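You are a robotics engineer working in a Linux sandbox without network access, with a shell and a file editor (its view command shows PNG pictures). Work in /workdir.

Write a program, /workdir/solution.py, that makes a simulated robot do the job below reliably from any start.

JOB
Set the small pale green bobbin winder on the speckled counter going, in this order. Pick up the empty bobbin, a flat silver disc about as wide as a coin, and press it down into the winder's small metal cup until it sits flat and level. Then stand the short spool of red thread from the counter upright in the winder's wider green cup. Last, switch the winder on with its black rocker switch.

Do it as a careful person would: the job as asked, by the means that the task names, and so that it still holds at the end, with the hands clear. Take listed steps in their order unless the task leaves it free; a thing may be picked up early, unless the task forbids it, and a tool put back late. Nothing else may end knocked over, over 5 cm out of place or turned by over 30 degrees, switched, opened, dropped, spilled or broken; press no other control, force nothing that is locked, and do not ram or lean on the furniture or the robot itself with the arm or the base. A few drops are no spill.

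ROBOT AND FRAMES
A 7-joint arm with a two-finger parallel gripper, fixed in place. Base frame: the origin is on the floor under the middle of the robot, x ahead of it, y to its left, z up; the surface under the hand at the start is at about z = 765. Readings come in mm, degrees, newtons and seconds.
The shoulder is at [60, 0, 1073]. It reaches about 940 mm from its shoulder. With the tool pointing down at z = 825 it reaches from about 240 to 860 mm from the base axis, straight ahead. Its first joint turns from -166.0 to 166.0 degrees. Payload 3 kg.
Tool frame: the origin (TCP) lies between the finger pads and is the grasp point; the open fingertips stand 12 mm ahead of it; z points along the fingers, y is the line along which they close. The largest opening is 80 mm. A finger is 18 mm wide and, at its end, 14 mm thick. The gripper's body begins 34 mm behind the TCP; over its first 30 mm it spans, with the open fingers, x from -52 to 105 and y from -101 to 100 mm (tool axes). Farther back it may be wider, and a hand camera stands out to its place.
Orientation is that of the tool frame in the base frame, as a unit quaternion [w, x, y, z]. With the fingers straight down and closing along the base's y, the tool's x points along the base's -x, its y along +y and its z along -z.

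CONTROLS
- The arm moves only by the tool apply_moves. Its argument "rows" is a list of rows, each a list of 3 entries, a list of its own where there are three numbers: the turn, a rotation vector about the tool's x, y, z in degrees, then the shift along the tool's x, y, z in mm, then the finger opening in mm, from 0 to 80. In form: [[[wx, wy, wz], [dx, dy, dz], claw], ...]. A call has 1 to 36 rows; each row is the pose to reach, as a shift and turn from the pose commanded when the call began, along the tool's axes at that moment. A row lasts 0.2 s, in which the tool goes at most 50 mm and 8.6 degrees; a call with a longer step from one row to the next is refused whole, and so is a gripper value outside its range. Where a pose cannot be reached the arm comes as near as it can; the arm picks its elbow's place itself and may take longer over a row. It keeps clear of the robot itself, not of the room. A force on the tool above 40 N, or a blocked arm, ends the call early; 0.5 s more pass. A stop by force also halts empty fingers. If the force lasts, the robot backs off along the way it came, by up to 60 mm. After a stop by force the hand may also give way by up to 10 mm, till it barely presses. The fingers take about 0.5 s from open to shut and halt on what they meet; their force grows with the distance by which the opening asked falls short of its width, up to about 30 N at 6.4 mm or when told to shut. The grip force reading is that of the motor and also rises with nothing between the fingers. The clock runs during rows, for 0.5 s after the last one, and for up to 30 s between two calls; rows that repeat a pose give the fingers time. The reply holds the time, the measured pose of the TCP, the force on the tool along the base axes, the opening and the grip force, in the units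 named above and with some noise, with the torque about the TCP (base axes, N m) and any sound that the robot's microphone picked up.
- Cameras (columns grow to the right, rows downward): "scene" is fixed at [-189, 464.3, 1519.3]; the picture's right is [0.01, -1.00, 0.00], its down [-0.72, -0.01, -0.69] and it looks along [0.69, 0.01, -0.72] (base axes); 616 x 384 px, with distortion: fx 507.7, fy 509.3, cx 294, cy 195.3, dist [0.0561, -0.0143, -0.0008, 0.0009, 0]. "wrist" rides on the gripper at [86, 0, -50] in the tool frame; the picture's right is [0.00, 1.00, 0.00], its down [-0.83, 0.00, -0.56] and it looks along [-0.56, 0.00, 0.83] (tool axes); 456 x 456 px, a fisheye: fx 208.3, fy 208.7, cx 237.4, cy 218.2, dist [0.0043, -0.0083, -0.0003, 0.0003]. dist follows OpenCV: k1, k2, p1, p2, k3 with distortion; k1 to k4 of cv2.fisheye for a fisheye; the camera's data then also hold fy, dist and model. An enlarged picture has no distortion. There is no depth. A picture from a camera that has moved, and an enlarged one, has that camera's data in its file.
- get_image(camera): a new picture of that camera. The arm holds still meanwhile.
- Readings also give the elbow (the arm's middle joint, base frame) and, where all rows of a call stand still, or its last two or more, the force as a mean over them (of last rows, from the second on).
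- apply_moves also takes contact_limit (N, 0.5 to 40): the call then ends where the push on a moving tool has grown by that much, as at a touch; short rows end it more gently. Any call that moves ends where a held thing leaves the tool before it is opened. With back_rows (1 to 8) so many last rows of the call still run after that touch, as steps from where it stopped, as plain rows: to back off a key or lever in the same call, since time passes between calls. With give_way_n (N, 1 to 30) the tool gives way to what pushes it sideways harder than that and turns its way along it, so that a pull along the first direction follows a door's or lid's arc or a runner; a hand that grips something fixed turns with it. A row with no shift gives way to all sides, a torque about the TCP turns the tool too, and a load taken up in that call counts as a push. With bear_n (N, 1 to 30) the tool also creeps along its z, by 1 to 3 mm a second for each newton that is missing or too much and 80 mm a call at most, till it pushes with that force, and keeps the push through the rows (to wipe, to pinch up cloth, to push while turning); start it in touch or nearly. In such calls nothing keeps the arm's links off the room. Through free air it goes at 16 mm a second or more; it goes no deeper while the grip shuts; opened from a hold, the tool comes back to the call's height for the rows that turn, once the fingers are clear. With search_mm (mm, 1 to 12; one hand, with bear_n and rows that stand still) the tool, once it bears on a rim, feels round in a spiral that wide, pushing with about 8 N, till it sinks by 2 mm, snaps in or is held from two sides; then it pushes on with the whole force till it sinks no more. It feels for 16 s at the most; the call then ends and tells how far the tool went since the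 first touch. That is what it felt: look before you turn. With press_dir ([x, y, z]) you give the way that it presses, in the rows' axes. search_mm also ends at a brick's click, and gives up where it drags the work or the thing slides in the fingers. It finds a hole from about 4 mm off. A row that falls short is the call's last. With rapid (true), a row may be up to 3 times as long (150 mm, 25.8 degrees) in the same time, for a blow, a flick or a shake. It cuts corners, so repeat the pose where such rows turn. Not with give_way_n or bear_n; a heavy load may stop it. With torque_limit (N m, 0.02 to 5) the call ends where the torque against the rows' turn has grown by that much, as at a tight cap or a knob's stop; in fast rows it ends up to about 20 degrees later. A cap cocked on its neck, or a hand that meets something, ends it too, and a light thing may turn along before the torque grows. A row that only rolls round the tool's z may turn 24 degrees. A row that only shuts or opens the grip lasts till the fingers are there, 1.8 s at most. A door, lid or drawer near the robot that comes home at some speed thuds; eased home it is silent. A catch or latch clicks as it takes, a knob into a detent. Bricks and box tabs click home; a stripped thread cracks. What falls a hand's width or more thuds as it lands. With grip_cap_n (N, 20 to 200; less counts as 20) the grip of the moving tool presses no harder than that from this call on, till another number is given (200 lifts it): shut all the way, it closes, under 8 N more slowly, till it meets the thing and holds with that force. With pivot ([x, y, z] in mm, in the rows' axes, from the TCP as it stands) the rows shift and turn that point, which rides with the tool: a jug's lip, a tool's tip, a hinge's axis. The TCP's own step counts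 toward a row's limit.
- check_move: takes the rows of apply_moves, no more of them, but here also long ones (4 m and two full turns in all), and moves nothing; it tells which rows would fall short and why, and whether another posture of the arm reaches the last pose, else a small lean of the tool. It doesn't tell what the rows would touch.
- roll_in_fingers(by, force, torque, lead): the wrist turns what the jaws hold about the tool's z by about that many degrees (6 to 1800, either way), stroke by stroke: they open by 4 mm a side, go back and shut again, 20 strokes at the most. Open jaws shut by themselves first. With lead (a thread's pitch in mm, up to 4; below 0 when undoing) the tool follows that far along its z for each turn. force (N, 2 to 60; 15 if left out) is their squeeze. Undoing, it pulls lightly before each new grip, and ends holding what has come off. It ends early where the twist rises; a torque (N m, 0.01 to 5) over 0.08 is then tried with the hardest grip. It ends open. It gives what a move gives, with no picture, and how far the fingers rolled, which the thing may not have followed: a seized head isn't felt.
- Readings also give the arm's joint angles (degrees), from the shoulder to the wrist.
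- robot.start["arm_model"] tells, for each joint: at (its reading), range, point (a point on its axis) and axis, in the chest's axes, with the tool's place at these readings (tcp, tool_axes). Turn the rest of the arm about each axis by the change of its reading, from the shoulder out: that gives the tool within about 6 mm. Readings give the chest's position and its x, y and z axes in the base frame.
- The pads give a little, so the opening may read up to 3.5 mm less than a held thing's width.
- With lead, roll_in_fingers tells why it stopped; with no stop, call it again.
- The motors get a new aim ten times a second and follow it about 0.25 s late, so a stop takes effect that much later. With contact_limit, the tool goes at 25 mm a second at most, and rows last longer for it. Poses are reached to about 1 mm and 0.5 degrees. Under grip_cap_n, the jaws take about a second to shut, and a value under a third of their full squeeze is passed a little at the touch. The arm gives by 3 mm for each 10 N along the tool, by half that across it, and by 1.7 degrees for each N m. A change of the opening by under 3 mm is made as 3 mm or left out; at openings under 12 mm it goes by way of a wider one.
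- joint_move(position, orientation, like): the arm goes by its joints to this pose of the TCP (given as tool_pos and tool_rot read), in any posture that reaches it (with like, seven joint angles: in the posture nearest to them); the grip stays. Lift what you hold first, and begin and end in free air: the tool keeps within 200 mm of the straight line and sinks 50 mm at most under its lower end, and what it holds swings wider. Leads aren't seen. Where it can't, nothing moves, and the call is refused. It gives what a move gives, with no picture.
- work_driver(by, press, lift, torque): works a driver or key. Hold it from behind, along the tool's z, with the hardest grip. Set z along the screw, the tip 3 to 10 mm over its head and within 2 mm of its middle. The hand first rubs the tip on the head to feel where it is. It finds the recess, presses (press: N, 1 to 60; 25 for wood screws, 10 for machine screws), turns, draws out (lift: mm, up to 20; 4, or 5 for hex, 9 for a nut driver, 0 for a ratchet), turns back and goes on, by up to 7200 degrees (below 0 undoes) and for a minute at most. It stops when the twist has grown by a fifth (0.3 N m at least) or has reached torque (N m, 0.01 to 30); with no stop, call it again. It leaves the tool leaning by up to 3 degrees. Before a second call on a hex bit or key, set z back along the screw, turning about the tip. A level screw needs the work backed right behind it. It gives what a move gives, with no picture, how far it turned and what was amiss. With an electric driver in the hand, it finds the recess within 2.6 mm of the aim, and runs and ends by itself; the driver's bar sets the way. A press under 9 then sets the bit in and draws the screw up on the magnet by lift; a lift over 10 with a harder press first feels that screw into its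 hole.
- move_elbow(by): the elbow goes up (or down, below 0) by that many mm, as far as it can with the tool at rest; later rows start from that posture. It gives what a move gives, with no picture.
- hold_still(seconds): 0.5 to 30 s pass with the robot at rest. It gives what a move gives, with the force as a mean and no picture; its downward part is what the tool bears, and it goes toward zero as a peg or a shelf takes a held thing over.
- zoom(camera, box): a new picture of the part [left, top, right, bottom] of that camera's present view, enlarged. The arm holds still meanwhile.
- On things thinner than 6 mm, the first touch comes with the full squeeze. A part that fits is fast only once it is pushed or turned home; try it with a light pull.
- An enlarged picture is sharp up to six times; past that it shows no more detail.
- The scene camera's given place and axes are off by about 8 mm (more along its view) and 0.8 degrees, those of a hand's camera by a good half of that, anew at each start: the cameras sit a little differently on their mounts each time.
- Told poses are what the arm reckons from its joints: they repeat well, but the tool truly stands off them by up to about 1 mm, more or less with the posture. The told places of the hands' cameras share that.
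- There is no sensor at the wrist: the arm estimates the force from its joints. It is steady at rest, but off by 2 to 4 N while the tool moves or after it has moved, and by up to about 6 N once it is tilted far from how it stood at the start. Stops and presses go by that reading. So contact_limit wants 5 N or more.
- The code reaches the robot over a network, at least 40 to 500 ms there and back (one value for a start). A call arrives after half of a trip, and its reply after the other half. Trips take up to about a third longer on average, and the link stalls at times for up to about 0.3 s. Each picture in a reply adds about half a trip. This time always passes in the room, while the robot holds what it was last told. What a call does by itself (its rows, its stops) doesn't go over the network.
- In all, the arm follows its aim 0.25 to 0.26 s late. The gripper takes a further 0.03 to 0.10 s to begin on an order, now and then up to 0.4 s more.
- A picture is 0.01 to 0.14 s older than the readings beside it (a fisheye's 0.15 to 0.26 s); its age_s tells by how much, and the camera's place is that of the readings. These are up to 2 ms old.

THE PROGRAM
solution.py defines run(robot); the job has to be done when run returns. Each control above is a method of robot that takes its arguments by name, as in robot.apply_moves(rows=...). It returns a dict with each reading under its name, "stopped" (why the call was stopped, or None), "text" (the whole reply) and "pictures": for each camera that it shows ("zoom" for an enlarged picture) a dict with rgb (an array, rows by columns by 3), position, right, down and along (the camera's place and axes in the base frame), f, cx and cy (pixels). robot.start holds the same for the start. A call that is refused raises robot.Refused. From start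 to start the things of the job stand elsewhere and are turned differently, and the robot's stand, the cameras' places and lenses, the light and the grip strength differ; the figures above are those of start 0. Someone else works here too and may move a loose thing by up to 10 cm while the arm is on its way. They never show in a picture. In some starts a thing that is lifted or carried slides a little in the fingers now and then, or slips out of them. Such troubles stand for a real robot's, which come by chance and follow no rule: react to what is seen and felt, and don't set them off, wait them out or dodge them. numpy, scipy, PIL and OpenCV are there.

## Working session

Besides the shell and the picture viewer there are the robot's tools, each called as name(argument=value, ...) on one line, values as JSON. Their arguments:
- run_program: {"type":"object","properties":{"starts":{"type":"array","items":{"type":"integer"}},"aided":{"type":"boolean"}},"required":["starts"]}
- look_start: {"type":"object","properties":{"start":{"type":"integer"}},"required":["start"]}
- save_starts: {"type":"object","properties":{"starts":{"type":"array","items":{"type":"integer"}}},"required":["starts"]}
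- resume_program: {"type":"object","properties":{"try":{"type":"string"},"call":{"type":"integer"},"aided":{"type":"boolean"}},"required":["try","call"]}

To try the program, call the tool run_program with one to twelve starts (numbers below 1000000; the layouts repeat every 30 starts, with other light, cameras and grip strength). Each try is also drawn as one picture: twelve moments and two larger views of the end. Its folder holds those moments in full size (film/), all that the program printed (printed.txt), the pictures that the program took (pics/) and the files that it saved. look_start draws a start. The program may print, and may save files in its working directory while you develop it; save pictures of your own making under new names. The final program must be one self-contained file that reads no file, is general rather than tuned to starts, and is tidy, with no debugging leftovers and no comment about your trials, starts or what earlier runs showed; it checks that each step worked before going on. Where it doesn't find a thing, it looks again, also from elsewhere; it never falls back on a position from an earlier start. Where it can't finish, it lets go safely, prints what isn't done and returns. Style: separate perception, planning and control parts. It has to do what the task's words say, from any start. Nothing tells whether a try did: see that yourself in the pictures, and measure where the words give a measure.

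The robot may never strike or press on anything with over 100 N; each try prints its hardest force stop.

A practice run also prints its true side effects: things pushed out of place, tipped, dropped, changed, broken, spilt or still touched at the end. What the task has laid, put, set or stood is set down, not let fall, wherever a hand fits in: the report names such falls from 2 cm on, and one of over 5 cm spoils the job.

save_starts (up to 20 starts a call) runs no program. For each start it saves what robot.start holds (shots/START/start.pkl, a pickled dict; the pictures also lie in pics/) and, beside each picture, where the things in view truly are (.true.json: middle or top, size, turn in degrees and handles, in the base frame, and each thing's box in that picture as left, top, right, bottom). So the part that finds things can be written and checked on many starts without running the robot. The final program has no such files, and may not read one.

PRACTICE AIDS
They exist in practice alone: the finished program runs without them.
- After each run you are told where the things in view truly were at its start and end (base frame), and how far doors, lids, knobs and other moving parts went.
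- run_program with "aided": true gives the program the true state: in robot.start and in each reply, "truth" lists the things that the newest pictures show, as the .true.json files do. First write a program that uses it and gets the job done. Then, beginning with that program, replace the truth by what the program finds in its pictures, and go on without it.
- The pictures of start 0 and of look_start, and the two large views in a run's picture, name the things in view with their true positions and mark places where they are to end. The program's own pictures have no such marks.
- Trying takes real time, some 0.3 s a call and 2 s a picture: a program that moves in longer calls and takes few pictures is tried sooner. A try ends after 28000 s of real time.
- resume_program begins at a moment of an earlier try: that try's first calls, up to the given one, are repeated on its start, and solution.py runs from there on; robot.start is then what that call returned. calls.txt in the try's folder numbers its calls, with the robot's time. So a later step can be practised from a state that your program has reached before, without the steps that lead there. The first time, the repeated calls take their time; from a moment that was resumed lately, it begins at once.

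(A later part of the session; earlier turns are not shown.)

```bash
cd /workdir && cat src/p0_head.py src/p1_geometry.py src/p1b_things.py src/p2a_view.py src/p2b_find.py
```

```text
"""Load the bobbin winder and switch it on: bobbin into the metal cup, red spool into the green cup, rocker to "I".

Parts: geometry, perception (pictures -> places), planning (places -> hand poses and routes),
control (poses -> robot calls) and the job itself.  Lengths are in mm, angles in degrees.
"""
import heapq
import itertools
from dataclasses import dataclass, replace
from functools import cached_property

import cv2
import numpy as np
from scipy.optimize import least_squares, minimize
from scipy.spatial.transform import Rotation

UP = np.array([0.0, 0.0, 1.0])
COUNTER_Z = 765.0
FINGERTIP = 12.0


# ======================================================================================================
# Geometry
# ======================================================================================================

def unit(v):
    return v / np.linalg.norm(v, axis=-1, keepdims=True)


def wrap(angle):
    return (angle + 180.0) % 360.0 - 180.0


def heading(v):
    return float(np.degrees(np.arctan2(v[1], v[0])))


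def level(yaw):
    """The horizontal unit vector with that heading."""
    return np.array([np.cos(np.radians(yaw)), np.sin(np.radians(yaw)), 0.0])


def turn(rotvec):
    return cv2.Rodrigues(np.radians(np.asarray(rotvec, float)))[0]


def at_height(p, z):
    return np.array([p[0], p[1], z], float)


def apart(p, q):
    """Horizontal distance."""
    return float(np.hypot(p[0] - q[0], p[1] - q[1]))


class Frame:
    """An upright frame whose origin lies on the counter."""

    def __init__(self, origin, yaw=0.0):
        self.origin, self.yaw, self.axes = at_height(origin, COUNTER_Z), yaw, turn(UP * yaw)

    def to_base(self, local):
        return self.origin + np.asarray(local, float) @ self.axes.T

    def to_local(self, points):
        return (points - self.origin) @ self.axes


@dataclass(frozen=True, eq=False)
class Pose:
    """A hand pose with the fingers closing horizontally.

    yaw is the heading of the tool's x (the camera's side), not wrapped, so that it follows the last joint.
    pitch leans the fingers from straight down; above zero it lifts the camera's side.
    """
    p: np.ndarray
    yaw: float
    pitch: float = 0.0

    @property
    def axes(self):
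        x = level(self.yaw)
        return np.column_stack([x, np.cross(-UP, x), -UP]) @ turn([0.0, self.pitch, 0.0])

    def shifted(self, by):
        return replace(self, p=self.p + by)

    def towards(self, other, part):
        return Pose(self.p + part * (other.p - self.p), self.yaw + part * (other.yaw - self.yaw),
                    self.pitch + part * (other.pitch - self.pitch))

    def steps_to(self, other, shift, angle):
        """Poses from here (left out) to the other pose, at most that shift and angle apart."""
        swing = np.hypot(other.yaw - self.yaw, other.pitch - self.pitch)
        count = max(1, int(np.ceil(max(np.linalg.norm(other.p - self.p) / shift, swing / angle))))
        return [self.towards(other, k / count) for k in range(1, count + 1)]


def steps_through(poses, shift, angle):
    return [step for a, b in zip(poses, poses[1:]) for step in a.steps_to(b, shift, angle)]


def circles(centres, axes, rings, count):
    """Points on rings, given as (height along the axis, radius), round each centre: (..., ring, point, 3)."""
    across = unit(np.cross(axes, (0.81, 0.53, -0.25)))
    angles = np.linspace(0, 2 * np.pi, count, endpoint=False)
    local = np.array([np.column_stack([r * np.cos(angles), r * np.sin(angles), np.full(count, z)]) for z, r in rings])
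    frames = np.stack([across, np.cross(axes, across), axes], axis=-2)
    return centres[..., None, None, :] + local @ frames[..., None, :, :]


def lattice(*ticks):
    """All combinations of the ticks, one in each row."""
    return np.stack(np.meshgrid(*ticks, indexing="ij"), axis=-1).reshape(-1, len(ticks)).astype(float)


def around(reach, step):
    count = int(round(reach / step))
    return np.arange(-count, count + 1) * step


# ======================================================================================================
# The things of the job
# ======================================================================================================

@dataclass(frozen=True, eq=False)
class Cup:
    """A holder on the winder, in the winder's frame (x to its right, y to its back, z from the counter)."""
    x: float
    y: float
    floor: float
    rim: float
    inner: float
    outer: float

    def at(self, z):
        return np.array([self.x, self.y, z])


@dataclass(frozen=True, eq=False)
class Kind:
    """A round thing: its size, the cup it belongs in, and how much of its foot the fingertips leave free."""
    name: str
    radius: float
    height: float
    cup: Cup = None
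    free_foot: float = 0.0

    @property
    def opening(self):
        """How wide the fingers open to let it go."""
        return 2 * self.radius + 14.0

    @property
    def diagonal(self):
        return float(np.hypot(2 * self.radius, self.height))

    @property
    def safe_lean(self):
        """From this lean it still settles on its foot when it is let go."""
        return float(np.degrees(np.arctan2(2 * self.radius, self.height))) - 10.0


@dataclass(frozen=True, eq=False)
class Thing:
    """A round thing somewhere; its axis runs from its foot to its top."""
    kind: Kind
    centre: np.ndarray
    axis: np.ndarray

    @property
    def foot(self):
        return self.centre - self.axis * self.kind.height / 2

    @property
    def tilt(self):
        return float(np.degrees(np.arccos(np.clip(self.axis[2], -1, 1))))

    @property
    def askew(self):
        """For a thing in the tool's frame: whether the fingers close on it otherwise than straight across."""
        return abs(self.axis[1]) > 0.26

    @property
    def lowest(self):
        return float(self.surface()[:, 2].min())

    def lean(self, yaw):
        """How far its foot is swung toward that heading, in the sense of a hand's pitch."""
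        return float(np.degrees(np.arctan2(-self.axis @ level(yaw), self.axis[2])))

    def met_from(self, yaw):
        """A bobbin's ends are alike: as its top counts the one that a hand with that heading would turn up."""
        return replace(self, axis=-self.axis) if self.kind is BOBBIN and self.lean(yaw) > 60 else self

    def surface(self):
        half, radius = self.kind.height / 2, self.kind.radius
        return circles(self.centre, self.axis, [(z, radius) for z in (-half, 0, half)], 12).reshape(-1, 3)

    def seen_from(self, pose):
        return replace(self, centre=(self.centre - pose.p) @ pose.axes, axis=self.axis @ pose.axes)

    def carried_by(self, pose):
        return replace(self, centre=pose.p + pose.axes @ self.centre, axis=pose.axes @ self.axis)


METAL_CUP = Cup(38.0, 5.0, floor=46.0, rim=50.0, inner=12.5, outer=14.0)
GREEN_CUP = Cup(-35.0, 10.0, floor=43.0, rim=58.0, inner=16.0, outer=19.0)
BOBBIN = Kind("bobbin", 10.3, 11.7, METAL_CUP, free_foot=5.2)
SPOOL = Kind("red spool", 14.0, 42.0, GREEN_CUP, free_foot=16.6)
TEAL_SPOOL = Kind("teal spool", 14.0, 42.0)
WINDER_HALF, WINDER_TOP = np.array([65.0, 45.0]), 43.0
ROCKER_ON_END, LAMP = np.array([0.0, -33.0, 52.0]), np.array([40.0, -45.0, 20.0])


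# ======================================================================================================
# Perception: cameras
# ======================================================================================================

class View:
    """One picture with its camera's geometry.

    mount corrects the camera's given place: three shifts and three turns in its own axes. cast is its tint of grey.
    """

    def __init__(self, picture, mount=(0.0,) * 6, cast=(0.0, 0.0)):
        axes = Rotation.from_matrix(np.column_stack([picture[k] for k in ("right", "down", "along")])).as_matrix()
        self.rgb, self.cast = picture["rgb"], cast
        self.eye, self.axes = picture["position"] + axes @ mount[:3], axes @ turn(mount[3:])
        self.focal = np.array([picture["f"], picture.get("fy", picture["f"])])
        self.middle = np.array([picture["cx"], picture["cy"]])
        self.size = np.array(self.rgb.shape[1::-1])
        self.fisheye = picture.get("model") == "fisheye"
        self.lens = np.asarray(picture.get("dist", (0.0, 0.0)))[:4 if self.fisheye else 2]

    def stretch(self, radius):
        return np.polyval([*self.lens[::-1], 1.0], radius ** 2)

    def project(self, points):
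        local = (points - self.eye) @ self.axes
        off = np.hypot(local[..., 0], local[..., 1]) + 1e-9
        radius = np.arctan2(off, local[..., 2])
        if not self.fisheye:
            radius = np.tan(np.minimum(radius, 1.05))
        return local[..., :2] * (radius * self.stretch(radius) / off)[..., None] * self.focal + self.middle

    def rays(self, pixels):
        flat = (np.asarray(pixels, float) - self.middle) / self.focal
        radius = seen = np.linalg.norm(flat, axis=-1, keepdims=True) + 1e-9
        for _ in range(4):
            radius = seen / self.stretch(radius)
        angle = radius if self.fisheye else np.arctan(radius)
        return np.concatenate([flat * np.sin(angle) / seen, np.cos(angle)], axis=-1) @ self.axes.T

    def on_level(self, pixels, z):
        rays = self.rays(pixels)
        return self.eye + rays * ((z - self.eye[2]) / np.minimum(rays[..., 2:], -1e-3))

    def scale(self, point):
        """Pixels for each mm at that point."""
        return self.focal[0] / np.linalg.norm(point - self.eye)

    def shows(self, points, border=0.0):
        pixels = self.project(points)
        inside = np.all((pixels >= border) & (pixels <= self.size - 1 - border), axis=-1)
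        return inside & (np.linalg.norm(pixels - self.middle, axis=-1) < 222 - border) if self.fisheye else inside

    def sample(self, image, points):
        """The values of an image that matches this picture, where the points appear."""
        pixels = self.project(points).astype(np.float32)
        rows = pixels.reshape(-1, pixels.shape[-2], 2)
        values = np.concatenate([cv2.remap(image, rows[k:k + 30000], None, cv2.INTER_LINEAR)
                                 for k in range(0, len(rows), 30000)])
        return values.reshape(pixels.shape[:-1] + image.shape[2:])

    @cached_property
    def tint(self):
        """Red and blue against green on a log scale, with the camera's cast taken out."""
        logs = np.log(cv2.GaussianBlur(self.rgb.astype(np.float32), (0, 0), 0.7) + 4.0)
        return logs[..., ::2] - logs[..., 1:2] - np.float32(self.cast)

    def grey(self):
        """The tint of the picture's grey and white things."""
        brightest = self.rgb.max(axis=2)
        return np.median(self.tint[(brightest > 60) & (brightest < 245) & (abs(self.tint).max(axis=2) < 0.25)], axis=0)

    def likeness(self, colour):
        """From 0 to 1, how much each pixel has the colour, given as (tint, tolerance of the hue)."""
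        tint, tolerance = np.float32(colour[0]), colour[1]
        along, across = self.tint @ tint / (tint @ tint), self.tint @ (tint[::-1] * (1, -1)) / (tint @ tint)
        pure = np.clip(3.0 - 2.0 * abs(across) / (tolerance * np.maximum(along, 0.3)), 0, 1)
        return (np.clip((along - 0.3) / 0.3, 0, 1) * pure * (self.rgb.max(axis=2) > 22)).astype(np.float32)

    def blobs(self, colour, z):
        """Patches of the colour as (middle, area in mm2), as if they lay level at that height; the largest first."""
        count, _, stats, middles = cv2.connectedComponentsWithStats(np.uint8(self.likeness(colour) > 0.5))
        found = []
        for pixels, middle in zip(stats[1:, cv2.CC_STAT_AREA], middles[1:]):
            if pixels >= 4 and self.rays(middle)[2] < -0.25:
                point, right, down = self.on_level(middle + np.array([(0, 0), (1, 0), (0, 1)]), z)
                found.append((point, pixels * abs(np.cross(right - point, down - point)[2])))
        return sorted(found, key=lambda blob: -blob[1])


# ======================================================================================================
# Perception: things
# ======================================================================================================

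PALE_GREEN, RED, TEAL = ((-0.10, -0.22), 0.4), ((0.62, -0.05), 0.3), ((-0.55, 0.02), 0.15)
PINK, ORANGE = ((0.44, 0.14), 0.2), ((0.45, -0.42), 0.3)


def climb(score, start, steps):
    """The parameters near the start with the highest score, and that score."""
    start, steps = np.asarray(start, float), np.asarray(steps, float)
    result = minimize(lambda x: -score(start + x * steps), np.zeros(len(start)), method="Nelder-Mead",
                      options={"initial_simplex": np.eye(len(start) + 1, len(start), -1), "xatol": 0.02, "fatol": 1e-3})
    return start + result.x * steps, -float(result.fun)


def find_winder(view):
    """The winder's frame and a score (a good one is over 1.3), by its green outline, its rocker and its metal cup."""
    green = cv2.GaussianBlur(view.likeness(PALE_GREEN), (0, 0), 1.0)
    sides = np.linspace(-0.8, 0.8, 5)
    edge = np.vstack([lattice(sides, (-1, 1)), lattice((-1, 1), sides)])
    outlines = [np.column_stack([edge * (WINDER_HALF + grow), np.full(20, z)]) for grow in (-7, 5) for z in (12, 38)]
    marks = [lattice((-4, 4), np.linspace(-34, -16, 5), (52,)), circles(METAL_CUP.at(49), UP, [(0, 9)], 10)[0]]
    model = np.vstack(outlines + marks)

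    def score(places):
        cos, sin = np.cos(np.radians(places[:, 2:])), np.sin(np.radians(places[:, 2:]))
        x, y, z = model.T
        points = np.stack([places[:, :1] + cos * x - sin * y, places[:, 1:2] + sin * x + cos * y,
                           COUNTER_Z + z + 0 * cos], axis=-1)
        seen = view.sample(green, points).reshape(-1, 5, 20)
        inside, outside = seen[:, :2].min(axis=1).mean(axis=1), seen[:, 2:4].min(axis=1).mean(axis=1)
        return (inside - outside) * (2.0 - seen[:, 4].mean(axis=1))

    best = (None, 0.0)
    for middle, _ in [blob for blob in view.blobs(PALE_GREEN, COUNTER_Z + 32) if 3000 < blob[1] < 45000][:4]:
        places = lattice(middle[0] + around(28, 4), middle[1] + around(28, 4), heading(middle) - 90 + around(78, 6))
        place, value = climb(lambda place: score(place[None])[0], places[score(places).argmax()], (3, 3, 4))
        best = max(best, (Frame(place, place[2]), value), key=lambda found: found[1])
    return best


class Edges:
    """Scores how well circles in space lie on the sharp edges of a picture, whatever their contrast."""

    def __init__(self, view, blur=1.4):
        logs = np.log(view.rgb.astype(np.float32) + 12.0)
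        crisp = cv2.GaussianBlur(logs, (0, 0), blur) - cv2.GaussianBlur(logs, (0, 0), 2 * blur)
        gx, gy = cv2.Sobel(crisp, -1, 1, 0), cv2.Sobel(crisp, -1, 0, 1)
        xx, yy, xy = (gx * gx).sum(axis=2), (gy * gy).sum(axis=2), (gx * gy).sum(axis=2)
        floor = 4.0 * np.median((xx + yy)[view.rgb.max(axis=2) > 15]) + 1e-6
        self.view, self.field = view, np.dstack([yy - xx, -2 * xy]) / (xx + yy + floor)[..., None]

    def fit(self, centres, axes, rings, count=40, curved=False):
        """For each centre and axis, the sum over the rings of the share that runs along an edge.

        The first ring is the rim of a solid disc: what it hides of lower rings doesn't count.
        With curved, neither does what straight edges would give to a ring that is seen from the side.
        """
        scores, eye, (top, radius) = [], self.view.eye, rings[0]
        lower = np.array([z < top for z, _ in rings])
        for k in range(0, len(centres), 4000):
            centre, axis = centres[k:k + 4000], axes if axes.ndim == 1 else axes[k:k + 4000]
            points = circles(centre, axis, rings, count)
            pixels = self.view.project(points).astype(np.float32)
            tx, ty = np.moveaxis(np.roll(pixels, 1, axis=2) - np.roll(pixels, -1, axis=2), -1, 0)
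            field = cv2.remap(self.field, pixels.reshape(len(pixels), -1, 2), None, cv2.INTER_LINEAR)
            field = field.reshape(pixels.shape)
            course = np.stack([tx * tx - ty * ty, 2 * tx * ty], axis=-1) / (tx * tx + ty * ty + 1e-9)[..., None]
            along = np.einsum("...k,...k", field, course - course.mean(axis=2, keepdims=True) if curved else course)
            disc, normal = (centre + top * axis - eye)[:, None, None], axis[..., None, None, :]
            rays = points[:, lower] - eye
            crossing = rays * (disc * normal).sum(axis=3, keepdims=True) / (rays * normal).sum(axis=3, keepdims=True)
            along[:, lower] *= np.linalg.norm(crossing - disc, axis=3) > radius + 0.5
            scores.append(along.mean(axis=2).sum(axis=1))
        return np.concatenate(scores)


def find_level(view, rings, near, reach):
    """The place at the height of near, within reach of it, where level rings fit best, and its score."""
    step = max(1.5 / view.scale(near), reach / 40)
    places = near + lattice(around(reach, step), around(reach, step), (0,))
    rough = places[Edges(view, max(1.4, 0.9 * step * view.scale(near))).fit(places, UP, rings).argmax()]
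    edges = Edges(view)
    places = rough + lattice(around(step, step / 4), around(step, step / 4), (0,))
    rough = places[edges.fit(places, UP, rings).argmax()]
    place, score = climb(lambda xy: edges.fit(at_height(xy, near[2])[None], UP, rings, 80)[0], rough[:2], (0.3, 0.3))
    return at_height(place, near[2]), score


def patch_shift(patch, window):
    """How far from the middle of a square window the patch lies in it, to a part of a pixel; or None."""
    likeness = cv2.matchTemplate(window, patch, cv2.TM_CCOEFF_NORMED)
    peak, reach = np.array(np.unravel_index(likeness.argmax(), likeness.shape)), len(likeness) // 2
    if not (likeness.max() > 0.8 and 0 < peak.min() and peak.max() < 2 * reach):
        return None
    top = likeness[peak[0] - 1:peak[0] + 2, peak[1] - 1:peak[1] + 2]
    twist = (top[2, 2] + top[0, 0] - top[0, 2] - top[2, 0]) / 4
    bend = [[top[0, 1] + top[2, 1] - 2 * top[1, 1], twist], [twist, top[1, 0] + top[1, 2] - 2 * top[1, 1]]]
    return peak - reach - np.linalg.solve(bend, [(top[2, 1] - top[0, 1]) / 2, (top[1, 2] - top[1, 0]) / 2])


def calibrate(pictures, bench):
    """The correction of the hand camera's mount that makes the counter's speckles agree between the pictures."""
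    xs, ys, half = np.arange(-170.0, 190.0), np.arange(-410.0, 150.0), 16
    grid = bench.to_base(lattice(xs, ys, (0,))).reshape(len(xs), len(ys), 3)
    beside_winder = (abs(xs)[:, None] > 80) | (abs(ys) > 70)

    def speckles(view):
        logs = np.log(view.sample(view.rgb, grid).mean(axis=2, dtype=np.float32) + 5.0)
        usable = view.shows(grid, 15) & (view.project(grid)[..., 1] < view.middle[1] + 47) & beside_winder
        usable &= unit(view.eye - grid)[..., 2] > 0.6
        return (cv2.GaussianBlur(logs, (0, 0), 1.2) - cv2.GaussianBlur(logs, (0, 0), 5),
                cv2.erode(np.uint8(usable), np.ones((2 * half + 3,) * 2), borderValue=0))

    def matches(views, reach):
        maps, wide, found = [speckles(view) for view in views], half + reach, []
        spots = lattice(range(wide, len(xs) - wide, 22), range(wide, len(ys) - wide, 22)).astype(int)
        for a, b in itertools.combinations(range(len(views)), 2):
            for i, j in spots[(maps[a][1] & maps[b][1])[tuple(spots.T)] > 0]:
                shift = patch_shift(maps[a][0][i - half:i + half + 1, j - half:j + half + 1],
                                    maps[b][0][i - wide:i + wide + 1, j - wide:j + wide + 1])
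                if shift is not None:
                    found.append((a, *views[a].project(grid[i, j]),
                                  b, *views[b].project(grid[i, j] + bench.axes[:, :2] @ shift)))
        return np.reshape(found, (-1, 2, 3))

    def mismatch(mount, pairs):
        points = np.zeros(pairs.shape)
        for k, picture in enumerate(pictures):
            mine = pairs[..., 0] == k
            points[mine] = View(picture, mount).on_level(pairs[mine, 1:], COUNTER_Z)
        return np.r_[(points[:, 0, :2] - points[:, 1, :2]).ravel(), 0.01 * mount]

    mount = np.zeros(6)
    for reach in (22, 3):
        pairs = matches([View(picture, mount) for picture in pictures], reach)
        result = least_squares(mismatch, mount, loss="soft_l1", f_scale=0.3, args=(pairs,))
        mount = result.x
    return mount if len(pairs) >= 30 and np.median(abs(result.fun)) < 0.6 else None
```

```bash
cd /workdir && cat src/p2c_spool.py src/p2d_eyes.py
```

```text
class Thread:
    """Scores how well a spool in space explains the coloured thread and label that a picture shows near a place."""
    THREAD, FLANGE, LABEL, HOLE = 12.4, 4.4, 6.75, 2.8

    def __init__(self, view, near, colour=RED):
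        window = np.zeros(view.rgb.shape[:2], np.float32)
        cv2.circle(window, tuple(int(x) for x in view.project(near)), int(48 * view.scale(near)), 1.0, -1)
        self.view, self.seen = view, view.likeness(colour) * window
        self.total = float(self.seen.sum())

    def middle(self, z):
        """Where the coloured patch is, if it lies at that height."""
        moments = cv2.moments(self.seen)
        return self.view.on_level(np.array([moments["m10"], moments["m01"]]) / (moments["m00"] + 1e-9), z)

    def overlap(self, centre, axis):
        half, inner = SPOOL.height / 2, SPOOL.height / 2 - self.FLANGE
        ahead = (self.view.eye - centre) @ axis
        end = np.sign(ahead)
        rings = [(-inner, self.THREAD), (inner, self.THREAD), (end * inner, SPOOL.radius - 0.3),
                 (end * half, SPOOL.radius - 0.3), (half, self.LABEL), (half, self.HOLE)]
        pixels = np.int32(16 * self.view.project(circles(centre, axis, rings, 24)).clip(-2000, 2000))
        layers = [(pixels[:2], 1, True), (pixels[2:4], 0, abs(ahead) > inner),
                  (pixels[4], 1, ahead > half), (pixels[5], 0, ahead > half)]
        drawn = np.zeros(self.seen.shape, np.uint8)
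        for outline, value, visible in layers:
            if visible:
                cv2.fillConvexPoly(drawn, cv2.convexHull(outline.reshape(-1, 2)), value, shift=4)
        area = cv2.countNonZero(drawn)
        both = cv2.mean(self.seen, drawn)[0] * area
        return both / (area + self.total - both + 1e-6)

    def standing(self, axis=UP):
        """The best fit of a spool that stands on the counter."""
        z = COUNTER_Z + SPOOL.height / 2
        starts = self.middle(z)[:2] + lattice(around(20, 4), around(20, 4))
        return self.best(lambda x: (at_height(x, z), axis), starts, (2, 2))

    def best(self, place, starts, steps):
        """Fits the parameters that place() turns into a centre and an axis. Returns these and the overlap."""
        def score(x):
            return 10 * self.overlap(*place(x))
        starts = sorted(starts, key=lambda x: -score(np.array(x, float)))[:6]
        x, _ = max((climb(score, start, steps) for start in starts), key=lambda found: found[1])
        x, value = climb(score, x, np.array(steps) / 2)
        return (*place(x), value / 10)


def resting_spool(view, near, former_axis):
    """The red spool near the place, in whatever way it rests, or None.

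    Only the label tells its ends apart. Where no end shows, it is taken to point as it formerly did.
    """
    thread, z, headings = Thread(view, near), COUNTER_Z + SPOOL.radius - 0.4, range(0, 360, 30)
    if thread.total < 8:
        return None
    fits = [thread.standing(UP), thread.standing(-UP)]
    if max(fit[2] for fit in fits) < 0.86:
        starts = [(*thread.middle(z)[:2], h) for h in headings]
        fits.append(thread.best(lambda x: (at_height(x, z), level(x[2])), starts, (2, 2, 8)))
    if max(fit[2] for fit in fits) < 0.86:
        ray, side = unit(thread.middle(z) - view.eye), view.axes[:, 0]

        def anywhere(x):
            return (thread.middle(COUNTER_Z + x[2]) + side * x[0] + np.cross(ray, side) * x[1],
                    turn(level(x[3] + 90) * x[4]) @ UP)
        starts = lattice((0,), (-6, 0, 6), (20, 45, 70), headings, (5, 45, 90, 135, 175))
        centre, axis, overlap = thread.best(anywhere, starts, (2, 2, 6, 12, 12))
        # Thread pales at a grazing view, which looks like a slight lean; but on the counter a spool can't rest so.
        if abs(axis[2]) > 0.92 and abs(centre[2] - COUNTER_Z - SPOOL.height / 2) < 11:
            centre, axis, _ = fits[0 if axis[2] > 0 else 1]
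        fits.append((centre, axis, overlap - 0.04))
    centre, axis, overlap = max(fits, key=lambda fit: fit[2])
    if axis @ former_axis < 0 and thread.overlap(centre, -axis) > thread.overlap(centre, axis) - 0.006:
        axis = -axis
    return Thing(SPOOL, centre, axis) if overlap > 0.66 and 5 < centre[2] - COUNTER_Z < 100 else None


def spool_in_cup(view, top):
    """The spool standing with its top near that place, told by its top flange and label; or None."""
    place, score = find_level(view, ((0, SPOOL.radius - 0.25), (0, Thread.LABEL), (0, Thread.HOLE)), top, 6)
    return Thing(SPOOL, place - UP * SPOOL.height / 2, UP) if score > 1.7 else None


FLANGES = ((5.6, 10.15), (-5.0, 10.15))


def is_silver(view, centre, axis=UP):
    """Whether the face of a bobbin there is free of the colours of a spool's label and of the winder."""
    face = circles(centre, axis, [(5.6, radius) for radius in (2, 4, 6, 8)], 12)
    return (np.mean(abs(view.sample(view.tint, face)[..., 0]) > 0.36) < 0.15
            and view.sample(view.likeness(PALE_GREEN), face).mean() < 0.6)


def peaks(centres, scores, least, most=5):
    """The best few (score, centre) that reach that score and lie a bobbin's width apart."""
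    found, scores = [], scores.copy()
    while len(found) < most and scores.max(initial=0.0) > least:
        found.append((scores.max(), centres[scores.argmax()]))
        scores[np.linalg.norm(centres - found[-1][1], axis=1) < 22] = 0.0
    return found


def round_spots(view, centres):
    """Those of the centres that look most like a bobbin lying flat, as (score, centre)."""
    spots = peaks(centres, Edges(view).fit(centres, UP, FLANGES, 28), 0.55)
    return [spot for spot in spots if is_silver(view, spot[1])]


def sharp_spots(view, centres):
    """Those of the centres with a small, colourless cluster of edges sharper than the counter's, as (score, centre)."""
    logs = np.log(view.rgb.mean(axis=2, dtype=np.float32) + 12.0)
    crisp = abs(cv2.GaussianBlur(logs, (0, 0), 1.0) - cv2.GaussianBlur(logs, (0, 0), 1.8))
    sharp = np.clip(crisp / (3.0 * np.median(crisp) + 1e-4) - 1.0, 0, 1) - 3 * (abs(view.tint[..., 0]) > 0.36)
    sharp = cv2.GaussianBlur(np.float32(sharp), (0, 0), 1.5 * view.scale(centres[0]))
    rings = view.sample(sharp, circles(centres, unit(view.eye - centres), [(0, r) for r in (2, 5, 8, 17, 21)], 12))
    return peaks(centres, rings[:, :3].mean(axis=(1, 2)) - 1.5 * abs(rings[:, 3:]).mean(axis=(1, 2)), 0.2)


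def sharp_rim(view, centre):
    """The share of a bobbin's upper rim there that is a sharp edge with a smooth face inside it."""
    (top, radius), offsets = FLANGES[0], np.arange(-3.0, 1.01, 0.2)
    logs = cv2.GaussianBlur(np.log(view.rgb.astype(np.float32) + 12.0), (0, 0), 1.0)
    polar = view.sample(logs, circles(centre, UP, [(top, radius + offset) for offset in offsets], 240))
    polar = polar.reshape(len(offsets), -1, 5, 3).mean(axis=2)
    steps, at = np.linalg.norm(polar[2:] - polar[:-2], axis=2), offsets[1:-1]
    return np.mean(steps[abs(at) < 0.5].max(axis=0) > 1.5 * steps[at < -0.9].max(axis=0))


def flat_bobbin(view, ground, reach):
    """The bobbin lying flat within reach of a place on what bears it, or None."""
    centre, score = find_level(view, FLANGES, ground + UP * BOBBIN.height / 2, reach)
    found = score > 0.55 and score + sharp_rim(view, centre) > 1.4 and is_silver(view, centre)
    return Thing(BOBBIN, centre, UP) if found else None


def tumbled_bobbin(views, grounds, tilts=(0, 22, 45, 68, 90)):
    """The bobbin, resting near one of the places at about one of the tilts, that fits all views best; and its score."""
    def place(x):
        tilt, yaw = np.radians(x[..., 3:4]), np.radians(x[..., 4:])
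        axis = np.concatenate([np.sin(tilt) * np.cos(yaw), np.sin(tilt) * np.sin(yaw), np.cos(tilt)], axis=-1)
        return x[..., :3] + UP * (BOBBIN.radius * abs(np.sin(tilt)) + BOBBIN.height / 2 * abs(np.cos(tilt))), axis

    def score(all_edges, x, count):
        (centres, axes), total = place(x), 0.0
        for edges in all_edges:
            facing = np.sign(((edges.view.eye - centres) * axes).sum(axis=1, keepdims=True) + 1e-9)
            total += edges.fit(centres, axes * facing, FLANGES, count, curved=True)
        return total

    def refined(start):
        return climb(lambda x: score(sharp, x[None], 60)[0] - 0.03 * abs(x[2] - start[2]), start, (0.5, 0.5, 1, 4, 4))

    sharp = [Edges(view) for view in views]
    tries = np.array([(*ground, tilt, yaw) for tilt in tilts
                      for yaw in np.linspace(0, 360, 1 + tilt // 3, endpoint=False) for ground in grounds])
    rough = score([Edges(view, max(1.4, view.scale(grounds[0]))) for view in views], tries, 28)
    x, total = max(map(refined, tries[np.argsort(-rough)[:len(tilts)]]), key=lambda fit: fit[1])
    centre, axis = place(x)
    return Thing(BOBBIN, centre, axis * np.sign(axis[2])), total / max(len(views), 2)


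def bobbin_in_cup(view, floor):
    """The bobbin in the cup with that floor, from a close and slanting view, which tells its tilt; or None."""
    def place(x):
        axis = unit(np.concatenate([np.tan(np.radians(x[..., 2:])), np.ones_like(x[..., :1])], axis=-1))
        rise = BOBBIN.radius * np.hypot(axis[..., 0], axis[..., 1]) + BOBBIN.height / 2 * axis[..., 2]
        return floor + np.stack([x[..., 0], x[..., 1], rise], axis=-1), axis

    tries, edges = lattice(around(5, 0.7), around(5, 0.7), around(15, 5), around(15, 5)), Edges(view, 2.0)
    rough = Edges(view, 4.0).fit(*place(tries), FLANGES[:1])
    fits = [climb(lambda x: 5 * edges.fit(*place(x[None]), FLANGES[:1], 80)[0], start, (0.3, 0.3, 2, 2))
            for start in tries[np.argsort(-rough)[:5]]]
    x, score = max(fits, key=lambda fit: fit[1])
    return Thing(BOBBIN, *place(x)) if score > 2.0 else None


def held_thing(view, pose, expected):
    """A thing between the fingers, which may have slid and swung from where it is expected; None if it isn't seen."""
    ray, side = unit(expected.centre - view.eye), pose.axes[:, 1]
    frame, across = np.array([np.cross(ray, side), side, ray]), unit(np.cross(side, expected.axis))

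    def place(x):
        swing = np.radians(x[..., 3:])
        return expected.centre + x[..., :3] @ frame, np.cross(across, side) * np.cos(swing) + across * np.sin(swing)

    if expected.kind is SPOOL:
        thread = Thread(view, expected.centre)
        centre, axis, score = thread.best(place, [np.zeros(4)], (1, 1, 1, 2))
        if score < 0.88:
            starts = lattice(around(21, 3), (0,), (-6, 4, 14), around(60, 10))
            centre, axis, score = max((centre, axis, score), thread.best(place, starts, (2, 1, 3, 6)),
                                      key=lambda fit: fit[2])
        return Thing(SPOOL, centre, axis) if score > 0.7 else None

    def doubt(x):
        return 0.025 * abs(x[..., 2]) + 0.003 * abs(x[..., 3])

    tries, edges = lattice(around(9, 0.6), around(1.2, 0.6), around(6, 3), around(56, 4)), Edges(view, 2.0)
    rough = Edges(view, 4.0).fit(*place(tries), FLANGES) - doubt(tries)
    rims = [(z, BOBBIN.radius - 0.04) for z, _ in FLANGES]
    fits = [climb(lambda x: edges.fit(*place(x[None]), rims, 80)[0] - doubt(x), start, (0.3, 0.3, 1.5, 2))
            for start in (np.zeros(4), *tries[np.argsort(-rough)[:4]])]
    x, score = max(fits, key=lambda fit: fit[1])
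    # Its size tells its distance only to about 3 mm; within that, it is taken to have slid straight down.
    sunk = x[0] * ray[2] / frame[0, 2] * np.clip(abs(x[0]) - 0.5, 0, 1) * (x[0] * frame[0, 2] < 0)
    x[2] -= np.clip(x[2] - sunk, -3.0, 3.0)
    return Thing(BOBBIN, *place(x)) if score > 0.62 else None


def find_green_cup(view, near, reach):
    """The middle of the green cup's rim, by its two edges; or None."""
    centre, score = find_level(view, ((0, GREEN_CUP.inner), (0, GREEN_CUP.outer)), near, reach)
    return centre if score > 0.84 else None


def find_metal_cup(view, near, reach):
    """The middle of the metal cup's rim, or None. It may be as bright as the body, so it is told by its hue."""
    warmth = cv2.GaussianBlur(view.tint @ np.float32((1.0, 0.5)), (0, 0), 0.3 * view.scale(near))
    rings = [(0, METAL_CUP.outer - 0.7), (0, METAL_CUP.outer + 0.7)]

    def contrast(places):
        seen = view.sample(warmth, circles(places, UP, rings, 60))
        return 10 * np.tanh((seen[:, 0] - seen[:, 1]) / 0.2).mean(axis=1)

    places = near + lattice(around(reach, 0.5), around(reach, 0.5), (0,))
    rough = places[contrast(places).argmax()]
    place, score = climb(lambda xy: contrast(at_height(xy, near[2])[None])[0], rough[:2], (0.3, 0.3))
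    return at_height(place, near[2]) if score > 3.5 else None


def find_cup(view, winder, cup, reach):
    return (find_metal_cup if cup is METAL_CUP else find_green_cup)(view, winder.to_base(cup.at(cup.rim)), reach)


def winder_by_cups(metal, green):
    """The winder's frame from the places of its two cups, or None if one is missing or they don't suit."""
    span = METAL_CUP.at(0) - GREEN_CUP.at(0)
    if metal is None or green is None or abs(apart(metal, green) - np.linalg.norm(span)) > 2.0:
        return None
    yaw = heading(metal - green) - heading(span)
    return Frame((metal + green - turn(UP * yaw) @ (METAL_CUP.at(0) + GREEN_CUP.at(0))) / 2, yaw)


def find_landmark(view, colour, z, areas, near):
    """Of the patches with that colour and a fitting area at that height, the one nearest to a place; or None."""
    places = [place for place, area in view.blobs(colour, COUNTER_Z + z) if areas[0] < area < areas[1]]
    nearest = min(places, key=lambda place: apart(place, near), default=None)
    return nearest if places and apart(nearest, near) < 380 else None


def lamp_is_lit(view, winder):
    """Whether there is a spot near the lamp's place that is much whiter than the body round it."""
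    places = winder.to_base(LAMP + lattice(around(10, 0.7), around(7, 0.7), (0,)))
    rings = circles(places, unit(view.eye - places), [(0, 1.2), (0, 4.2)], 16)
    white = view.sample(view.rgb.min(axis=2).astype(np.float32), rings)
    return np.any(white[:, 0].min(axis=1) > 1.3 * np.percentile(white[:, 1], 75, axis=1) + 5)


class Eyes:
    """Takes pictures and finds the things in them."""

    def __init__(self, robot, arm):
        self.robot, self.arm, self.mount, self.scanned = robot, arm, np.zeros(6), []
        self.first, self.first_tool = robot.start["pictures"], arm.measured
        self.casts = {camera: View(picture).grey() for camera, picture in self.first.items()}

    def view(self, picture, camera="wrist"):
        return View(picture, self.mount if camera == "wrist" else np.zeros(6), self.casts[camera])

    def picture(self, camera="wrist"):
        return self.robot.get_image(camera=camera)["pictures"][camera]

    def look(self, camera="wrist"):
        return self.view(self.picture(camera), camera)

    def lens(self, camera):
        """The camera's geometry as it stands now."""
        picture = dict(self.first[camera])
        if camera == "wrist":
            (p0, axes0), (p, axes) = self.first_tool, self.arm.measured
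            picture.update({key: axes @ axes0.T @ picture[key] for key in ("right", "down", "along")})
            picture["position"] = p + axes @ axes0.T @ (picture["position"] - p0)
        return self.view(picture, camera)

    def close_up(self, point, radius, camera="wrist"):
        """An enlarged view of the space within that radius of the point, or None if the camera doesn't see it."""
        lens = self.lens(camera)
        if not lens.shows(point, 6):
            return None
        half = np.clip(radius * lens.scale(point), lens.size[1] / 14, lens.size[1] / 3) * lens.size / lens.size[1]
        middle = np.clip(lens.project(point), half, lens.size - half)
        box = [int(round(x)) for x in (*(middle - half), *(middle + half))]
        return self.view(self.robot.zoom(camera=camera, box=box)["pictures"]["zoom"], camera)

    def rough_winder(self, camera):
        """The winder's frame to a few cm, or None."""
        winder, score = find_winder(self.look(camera))
        view = self.close_up(winder.to_base((0, 0, 30)), 125, camera) if score > 0.5 else None
        if view is not None:
            winder, score = max((winder, score), find_winder(view), key=lambda found: found[1])
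        return winder if score > 1.0 else None

    def exact_winder(self):
        """The winder's frame from its two cups, or None."""
        rough, score = find_winder(self.look())
        view = self.close_up(rough.to_base((0, 0, 50)), 78) if score > 0.9 else None
        return view and winder_by_cups(*(find_cup(view, rough, cup, 10) for cup in (METAL_CUP, GREEN_CUP)))

    def cup(self, winder, cup, reach):
        view = self.close_up(winder.to_base(cup.at(cup.rim)), 28 + reach)
        return view and find_cup(view, winder, cup, reach)

    def winder_at(self, winder, cup):
        """The winder's frame, exact at that cup; or None. If it has been nudged, both cups tell how it has turned."""
        rim = self.cup(winder, cup, 6)
        if rim is None:
            return None
        if apart(rim, winder.to_base(cup.at(cup.rim))) > 2.0:
            cups = (rim if other is cup else self.cup(winder, other, 14) for other in (METAL_CUP, GREEN_CUP))
            winder = winder_by_cups(*cups) or winder
        return Frame(rim - winder.axes @ cup.at(0), winder.yaw)

    def standing_spools(self, view, world):
        """The spools that a wide view shows standing on the counter."""
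        for kind, colour in ((SPOOL, RED), (TEAL_SPOOL, TEAL)):
            fits = [Thread(view, place, colour).standing() for place in self.spool_candidates(view, world, colour)]
            centre, axis, overlap = max(fits, key=lambda fit: fit[2], default=(None, None, 0.0))
            if overlap > 0.55:
                yield Thing(kind, centre, axis)

    @staticmethod
    def spool_candidates(view, world, colour=RED):
        places = []
        for place, area in view.blobs(colour, COUNTER_Z + 25):
            if 40 < area < 3500 and world.in_work_area(place) and all(apart(place, other) > 45 for other in places):
                places.append(place)
        return places[:4]

    def inspect(self, kind, near, world, reach=9):
        """A close look at a place for the spool, or for the bobbin lying flat."""
        view = self.close_up(near, 48 if kind is SPOOL else 23 + reach)
        if view is None:
            return None
        if kind is BOBBIN:
            bobbin = flat_bobbin(view, at_height(near, world.support(near)), reach)
            return bobbin if bobbin and world.in_sight(bobbin.centre, view) else None
        top = world.winder.to_base(kind.cup.at(kind.cup.floor + kind.height))
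        former_axis = world.things[kind].axis if kind in world.things else UP
        spool = (apart(near, top) < 25 and spool_in_cup(view, top)) or resting_spool(view, near, former_axis)
        if spool and apart(spool.centre, near) > 15:
            view = self.close_up(spool.centre, 48)
            spool = view and resting_spool(view, spool.centre, former_axis)
        return spool

    def tiles(self, world, middle, reach):
        """Enlarged views that cover that reach round a place, each with the centres that a bobbin could have in it.

        The metal cup is left out: from the side, the light on its empty floor looks like a bobbin.
        """
        count = int(np.ceil(reach / max(0.32 * (self.lens("wrist").eye[2] - COUNTER_Z), 65.0)))
        ticks, half = (np.arange(count) * 2 + 1 - count) * reach / count, reach / count + 4
        for offset in lattice(ticks, ticks, (0,)):
            centres = middle + (offset + lattice(around(half, 1.1), around(half, 1.1), (0,))) @ world.winder.axes.T
            centres[:, 2] = world.support(centres) + BOBBIN.height / 2
            centres = centres[world.in_work_area(centres) & ~world.at_cup(METAL_CUP, centres)]
            view = self.close_up(centres.mean(axis=0), half + 22) if len(centres) > 500 else None
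            shown = centres[view.shows(centres, 5 * view.scale(centres[0]))] if view else []
            if len(shown):
                yield view, shown

    def scan(self, kind, world, middle, reach):
        """Looks within reach of a place for the spool, or for the bobbin lying flat."""
        if kind is SPOOL:
            places = [place for place in self.spool_candidates(self.look(), world)
                      if apart(place, middle) < reach * 1.5]
        else:
            tiles = list(self.tiles(world, middle, reach))
            self.scanned += tiles
            spots = [spot for view, centres in tiles for spot in round_spots(view, centres)
                     if world.in_sight(spot[1], view)]
            places = [place for _, place in sorted(spots, key=lambda spot: -spot[0])[:4]]
        return next(filter(None, (self.inspect(kind, place, world) for place in places)), None)

    def take_hints(self, world):
        """The places at which the scans since the last call agree best on a bobbin that stands on its edge."""
        tiles, self.scanned, fits = self.scanned, [], []
        spots = [spot for view, centres in tiles for spot in sharp_spots(view, centres[::3])
                 if world.in_sight(spot[1], view) and world.in_work_area(spot[1], 35)]
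        votes = np.array([sum(score for score, other in spots if apart(place, other) < 12) for _, place in spots])
        for _, place in peaks(np.array([place for _, place in spots]), votes, 0.3, 16):
            showing = [view for view, _ in tiles if view.shows(place, 14 * view.scale(place))
                       and view.scale(place) > 0.7 and world.in_sight(place, view)]
            sharpest = {tuple(view.eye.round()): view for view in sorted(showing, key=lambda view: view.scale(place))}
            if sharpest:
                fits.append(tumbled_bobbin(sharpest.values(), world.ground_near(place, 7.5), (90,)))
        return [bobbin.centre for bobbin, _ in sorted(fits, key=lambda fit: -fit[1])[:5]]

    @staticmethod
    def bobbin_from_sides(views, near, world):
        """The bobbin near a place, however it rests, or None. The rings of its empty cup are not taken for it."""
        views = [view for view in views if view and world.in_sight(near, view)]
        if not views:
            return None
        bobbin, score = tumbled_bobbin(views, world.ground_near(near, 13.5))
        least = 0.78 if world.at_cup(METAL_CUP, bobbin.centre) else 0.42
        return bobbin if score > least and any(is_silver(view, bobbin.centre) for view in views) else None

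    def load(self, expected):
        """The load as it now sits in the fingers, in the tool's frame, or None."""
        pose = self.arm.measured_pose
        thing = expected.carried_by(pose)
        view = self.close_up(thing.centre, expected.kind.height / 2 + 22)
        thing = view and held_thing(view, pose, thing)
        return thing and thing.seen_from(pose)

    def bobbin_is_level(self, winder):
        """Whether the bobbin between the opened fingers lies flat in its cup, rather than with one edge on the rim."""
        floor = winder.to_base(METAL_CUP.at(METAL_CUP.floor))
        view = self.close_up(floor + UP * BOBBIN.height / 2, 24)
        bobbin = view and bobbin_in_cup(view, floor)
        return bobbin is not None and bobbin.tilt < 6.8

    def lamp(self, winder):
        view = self.close_up(winder.to_base(LAMP), 40)
        return view is not None and lamp_is_lit(view, winder)
```

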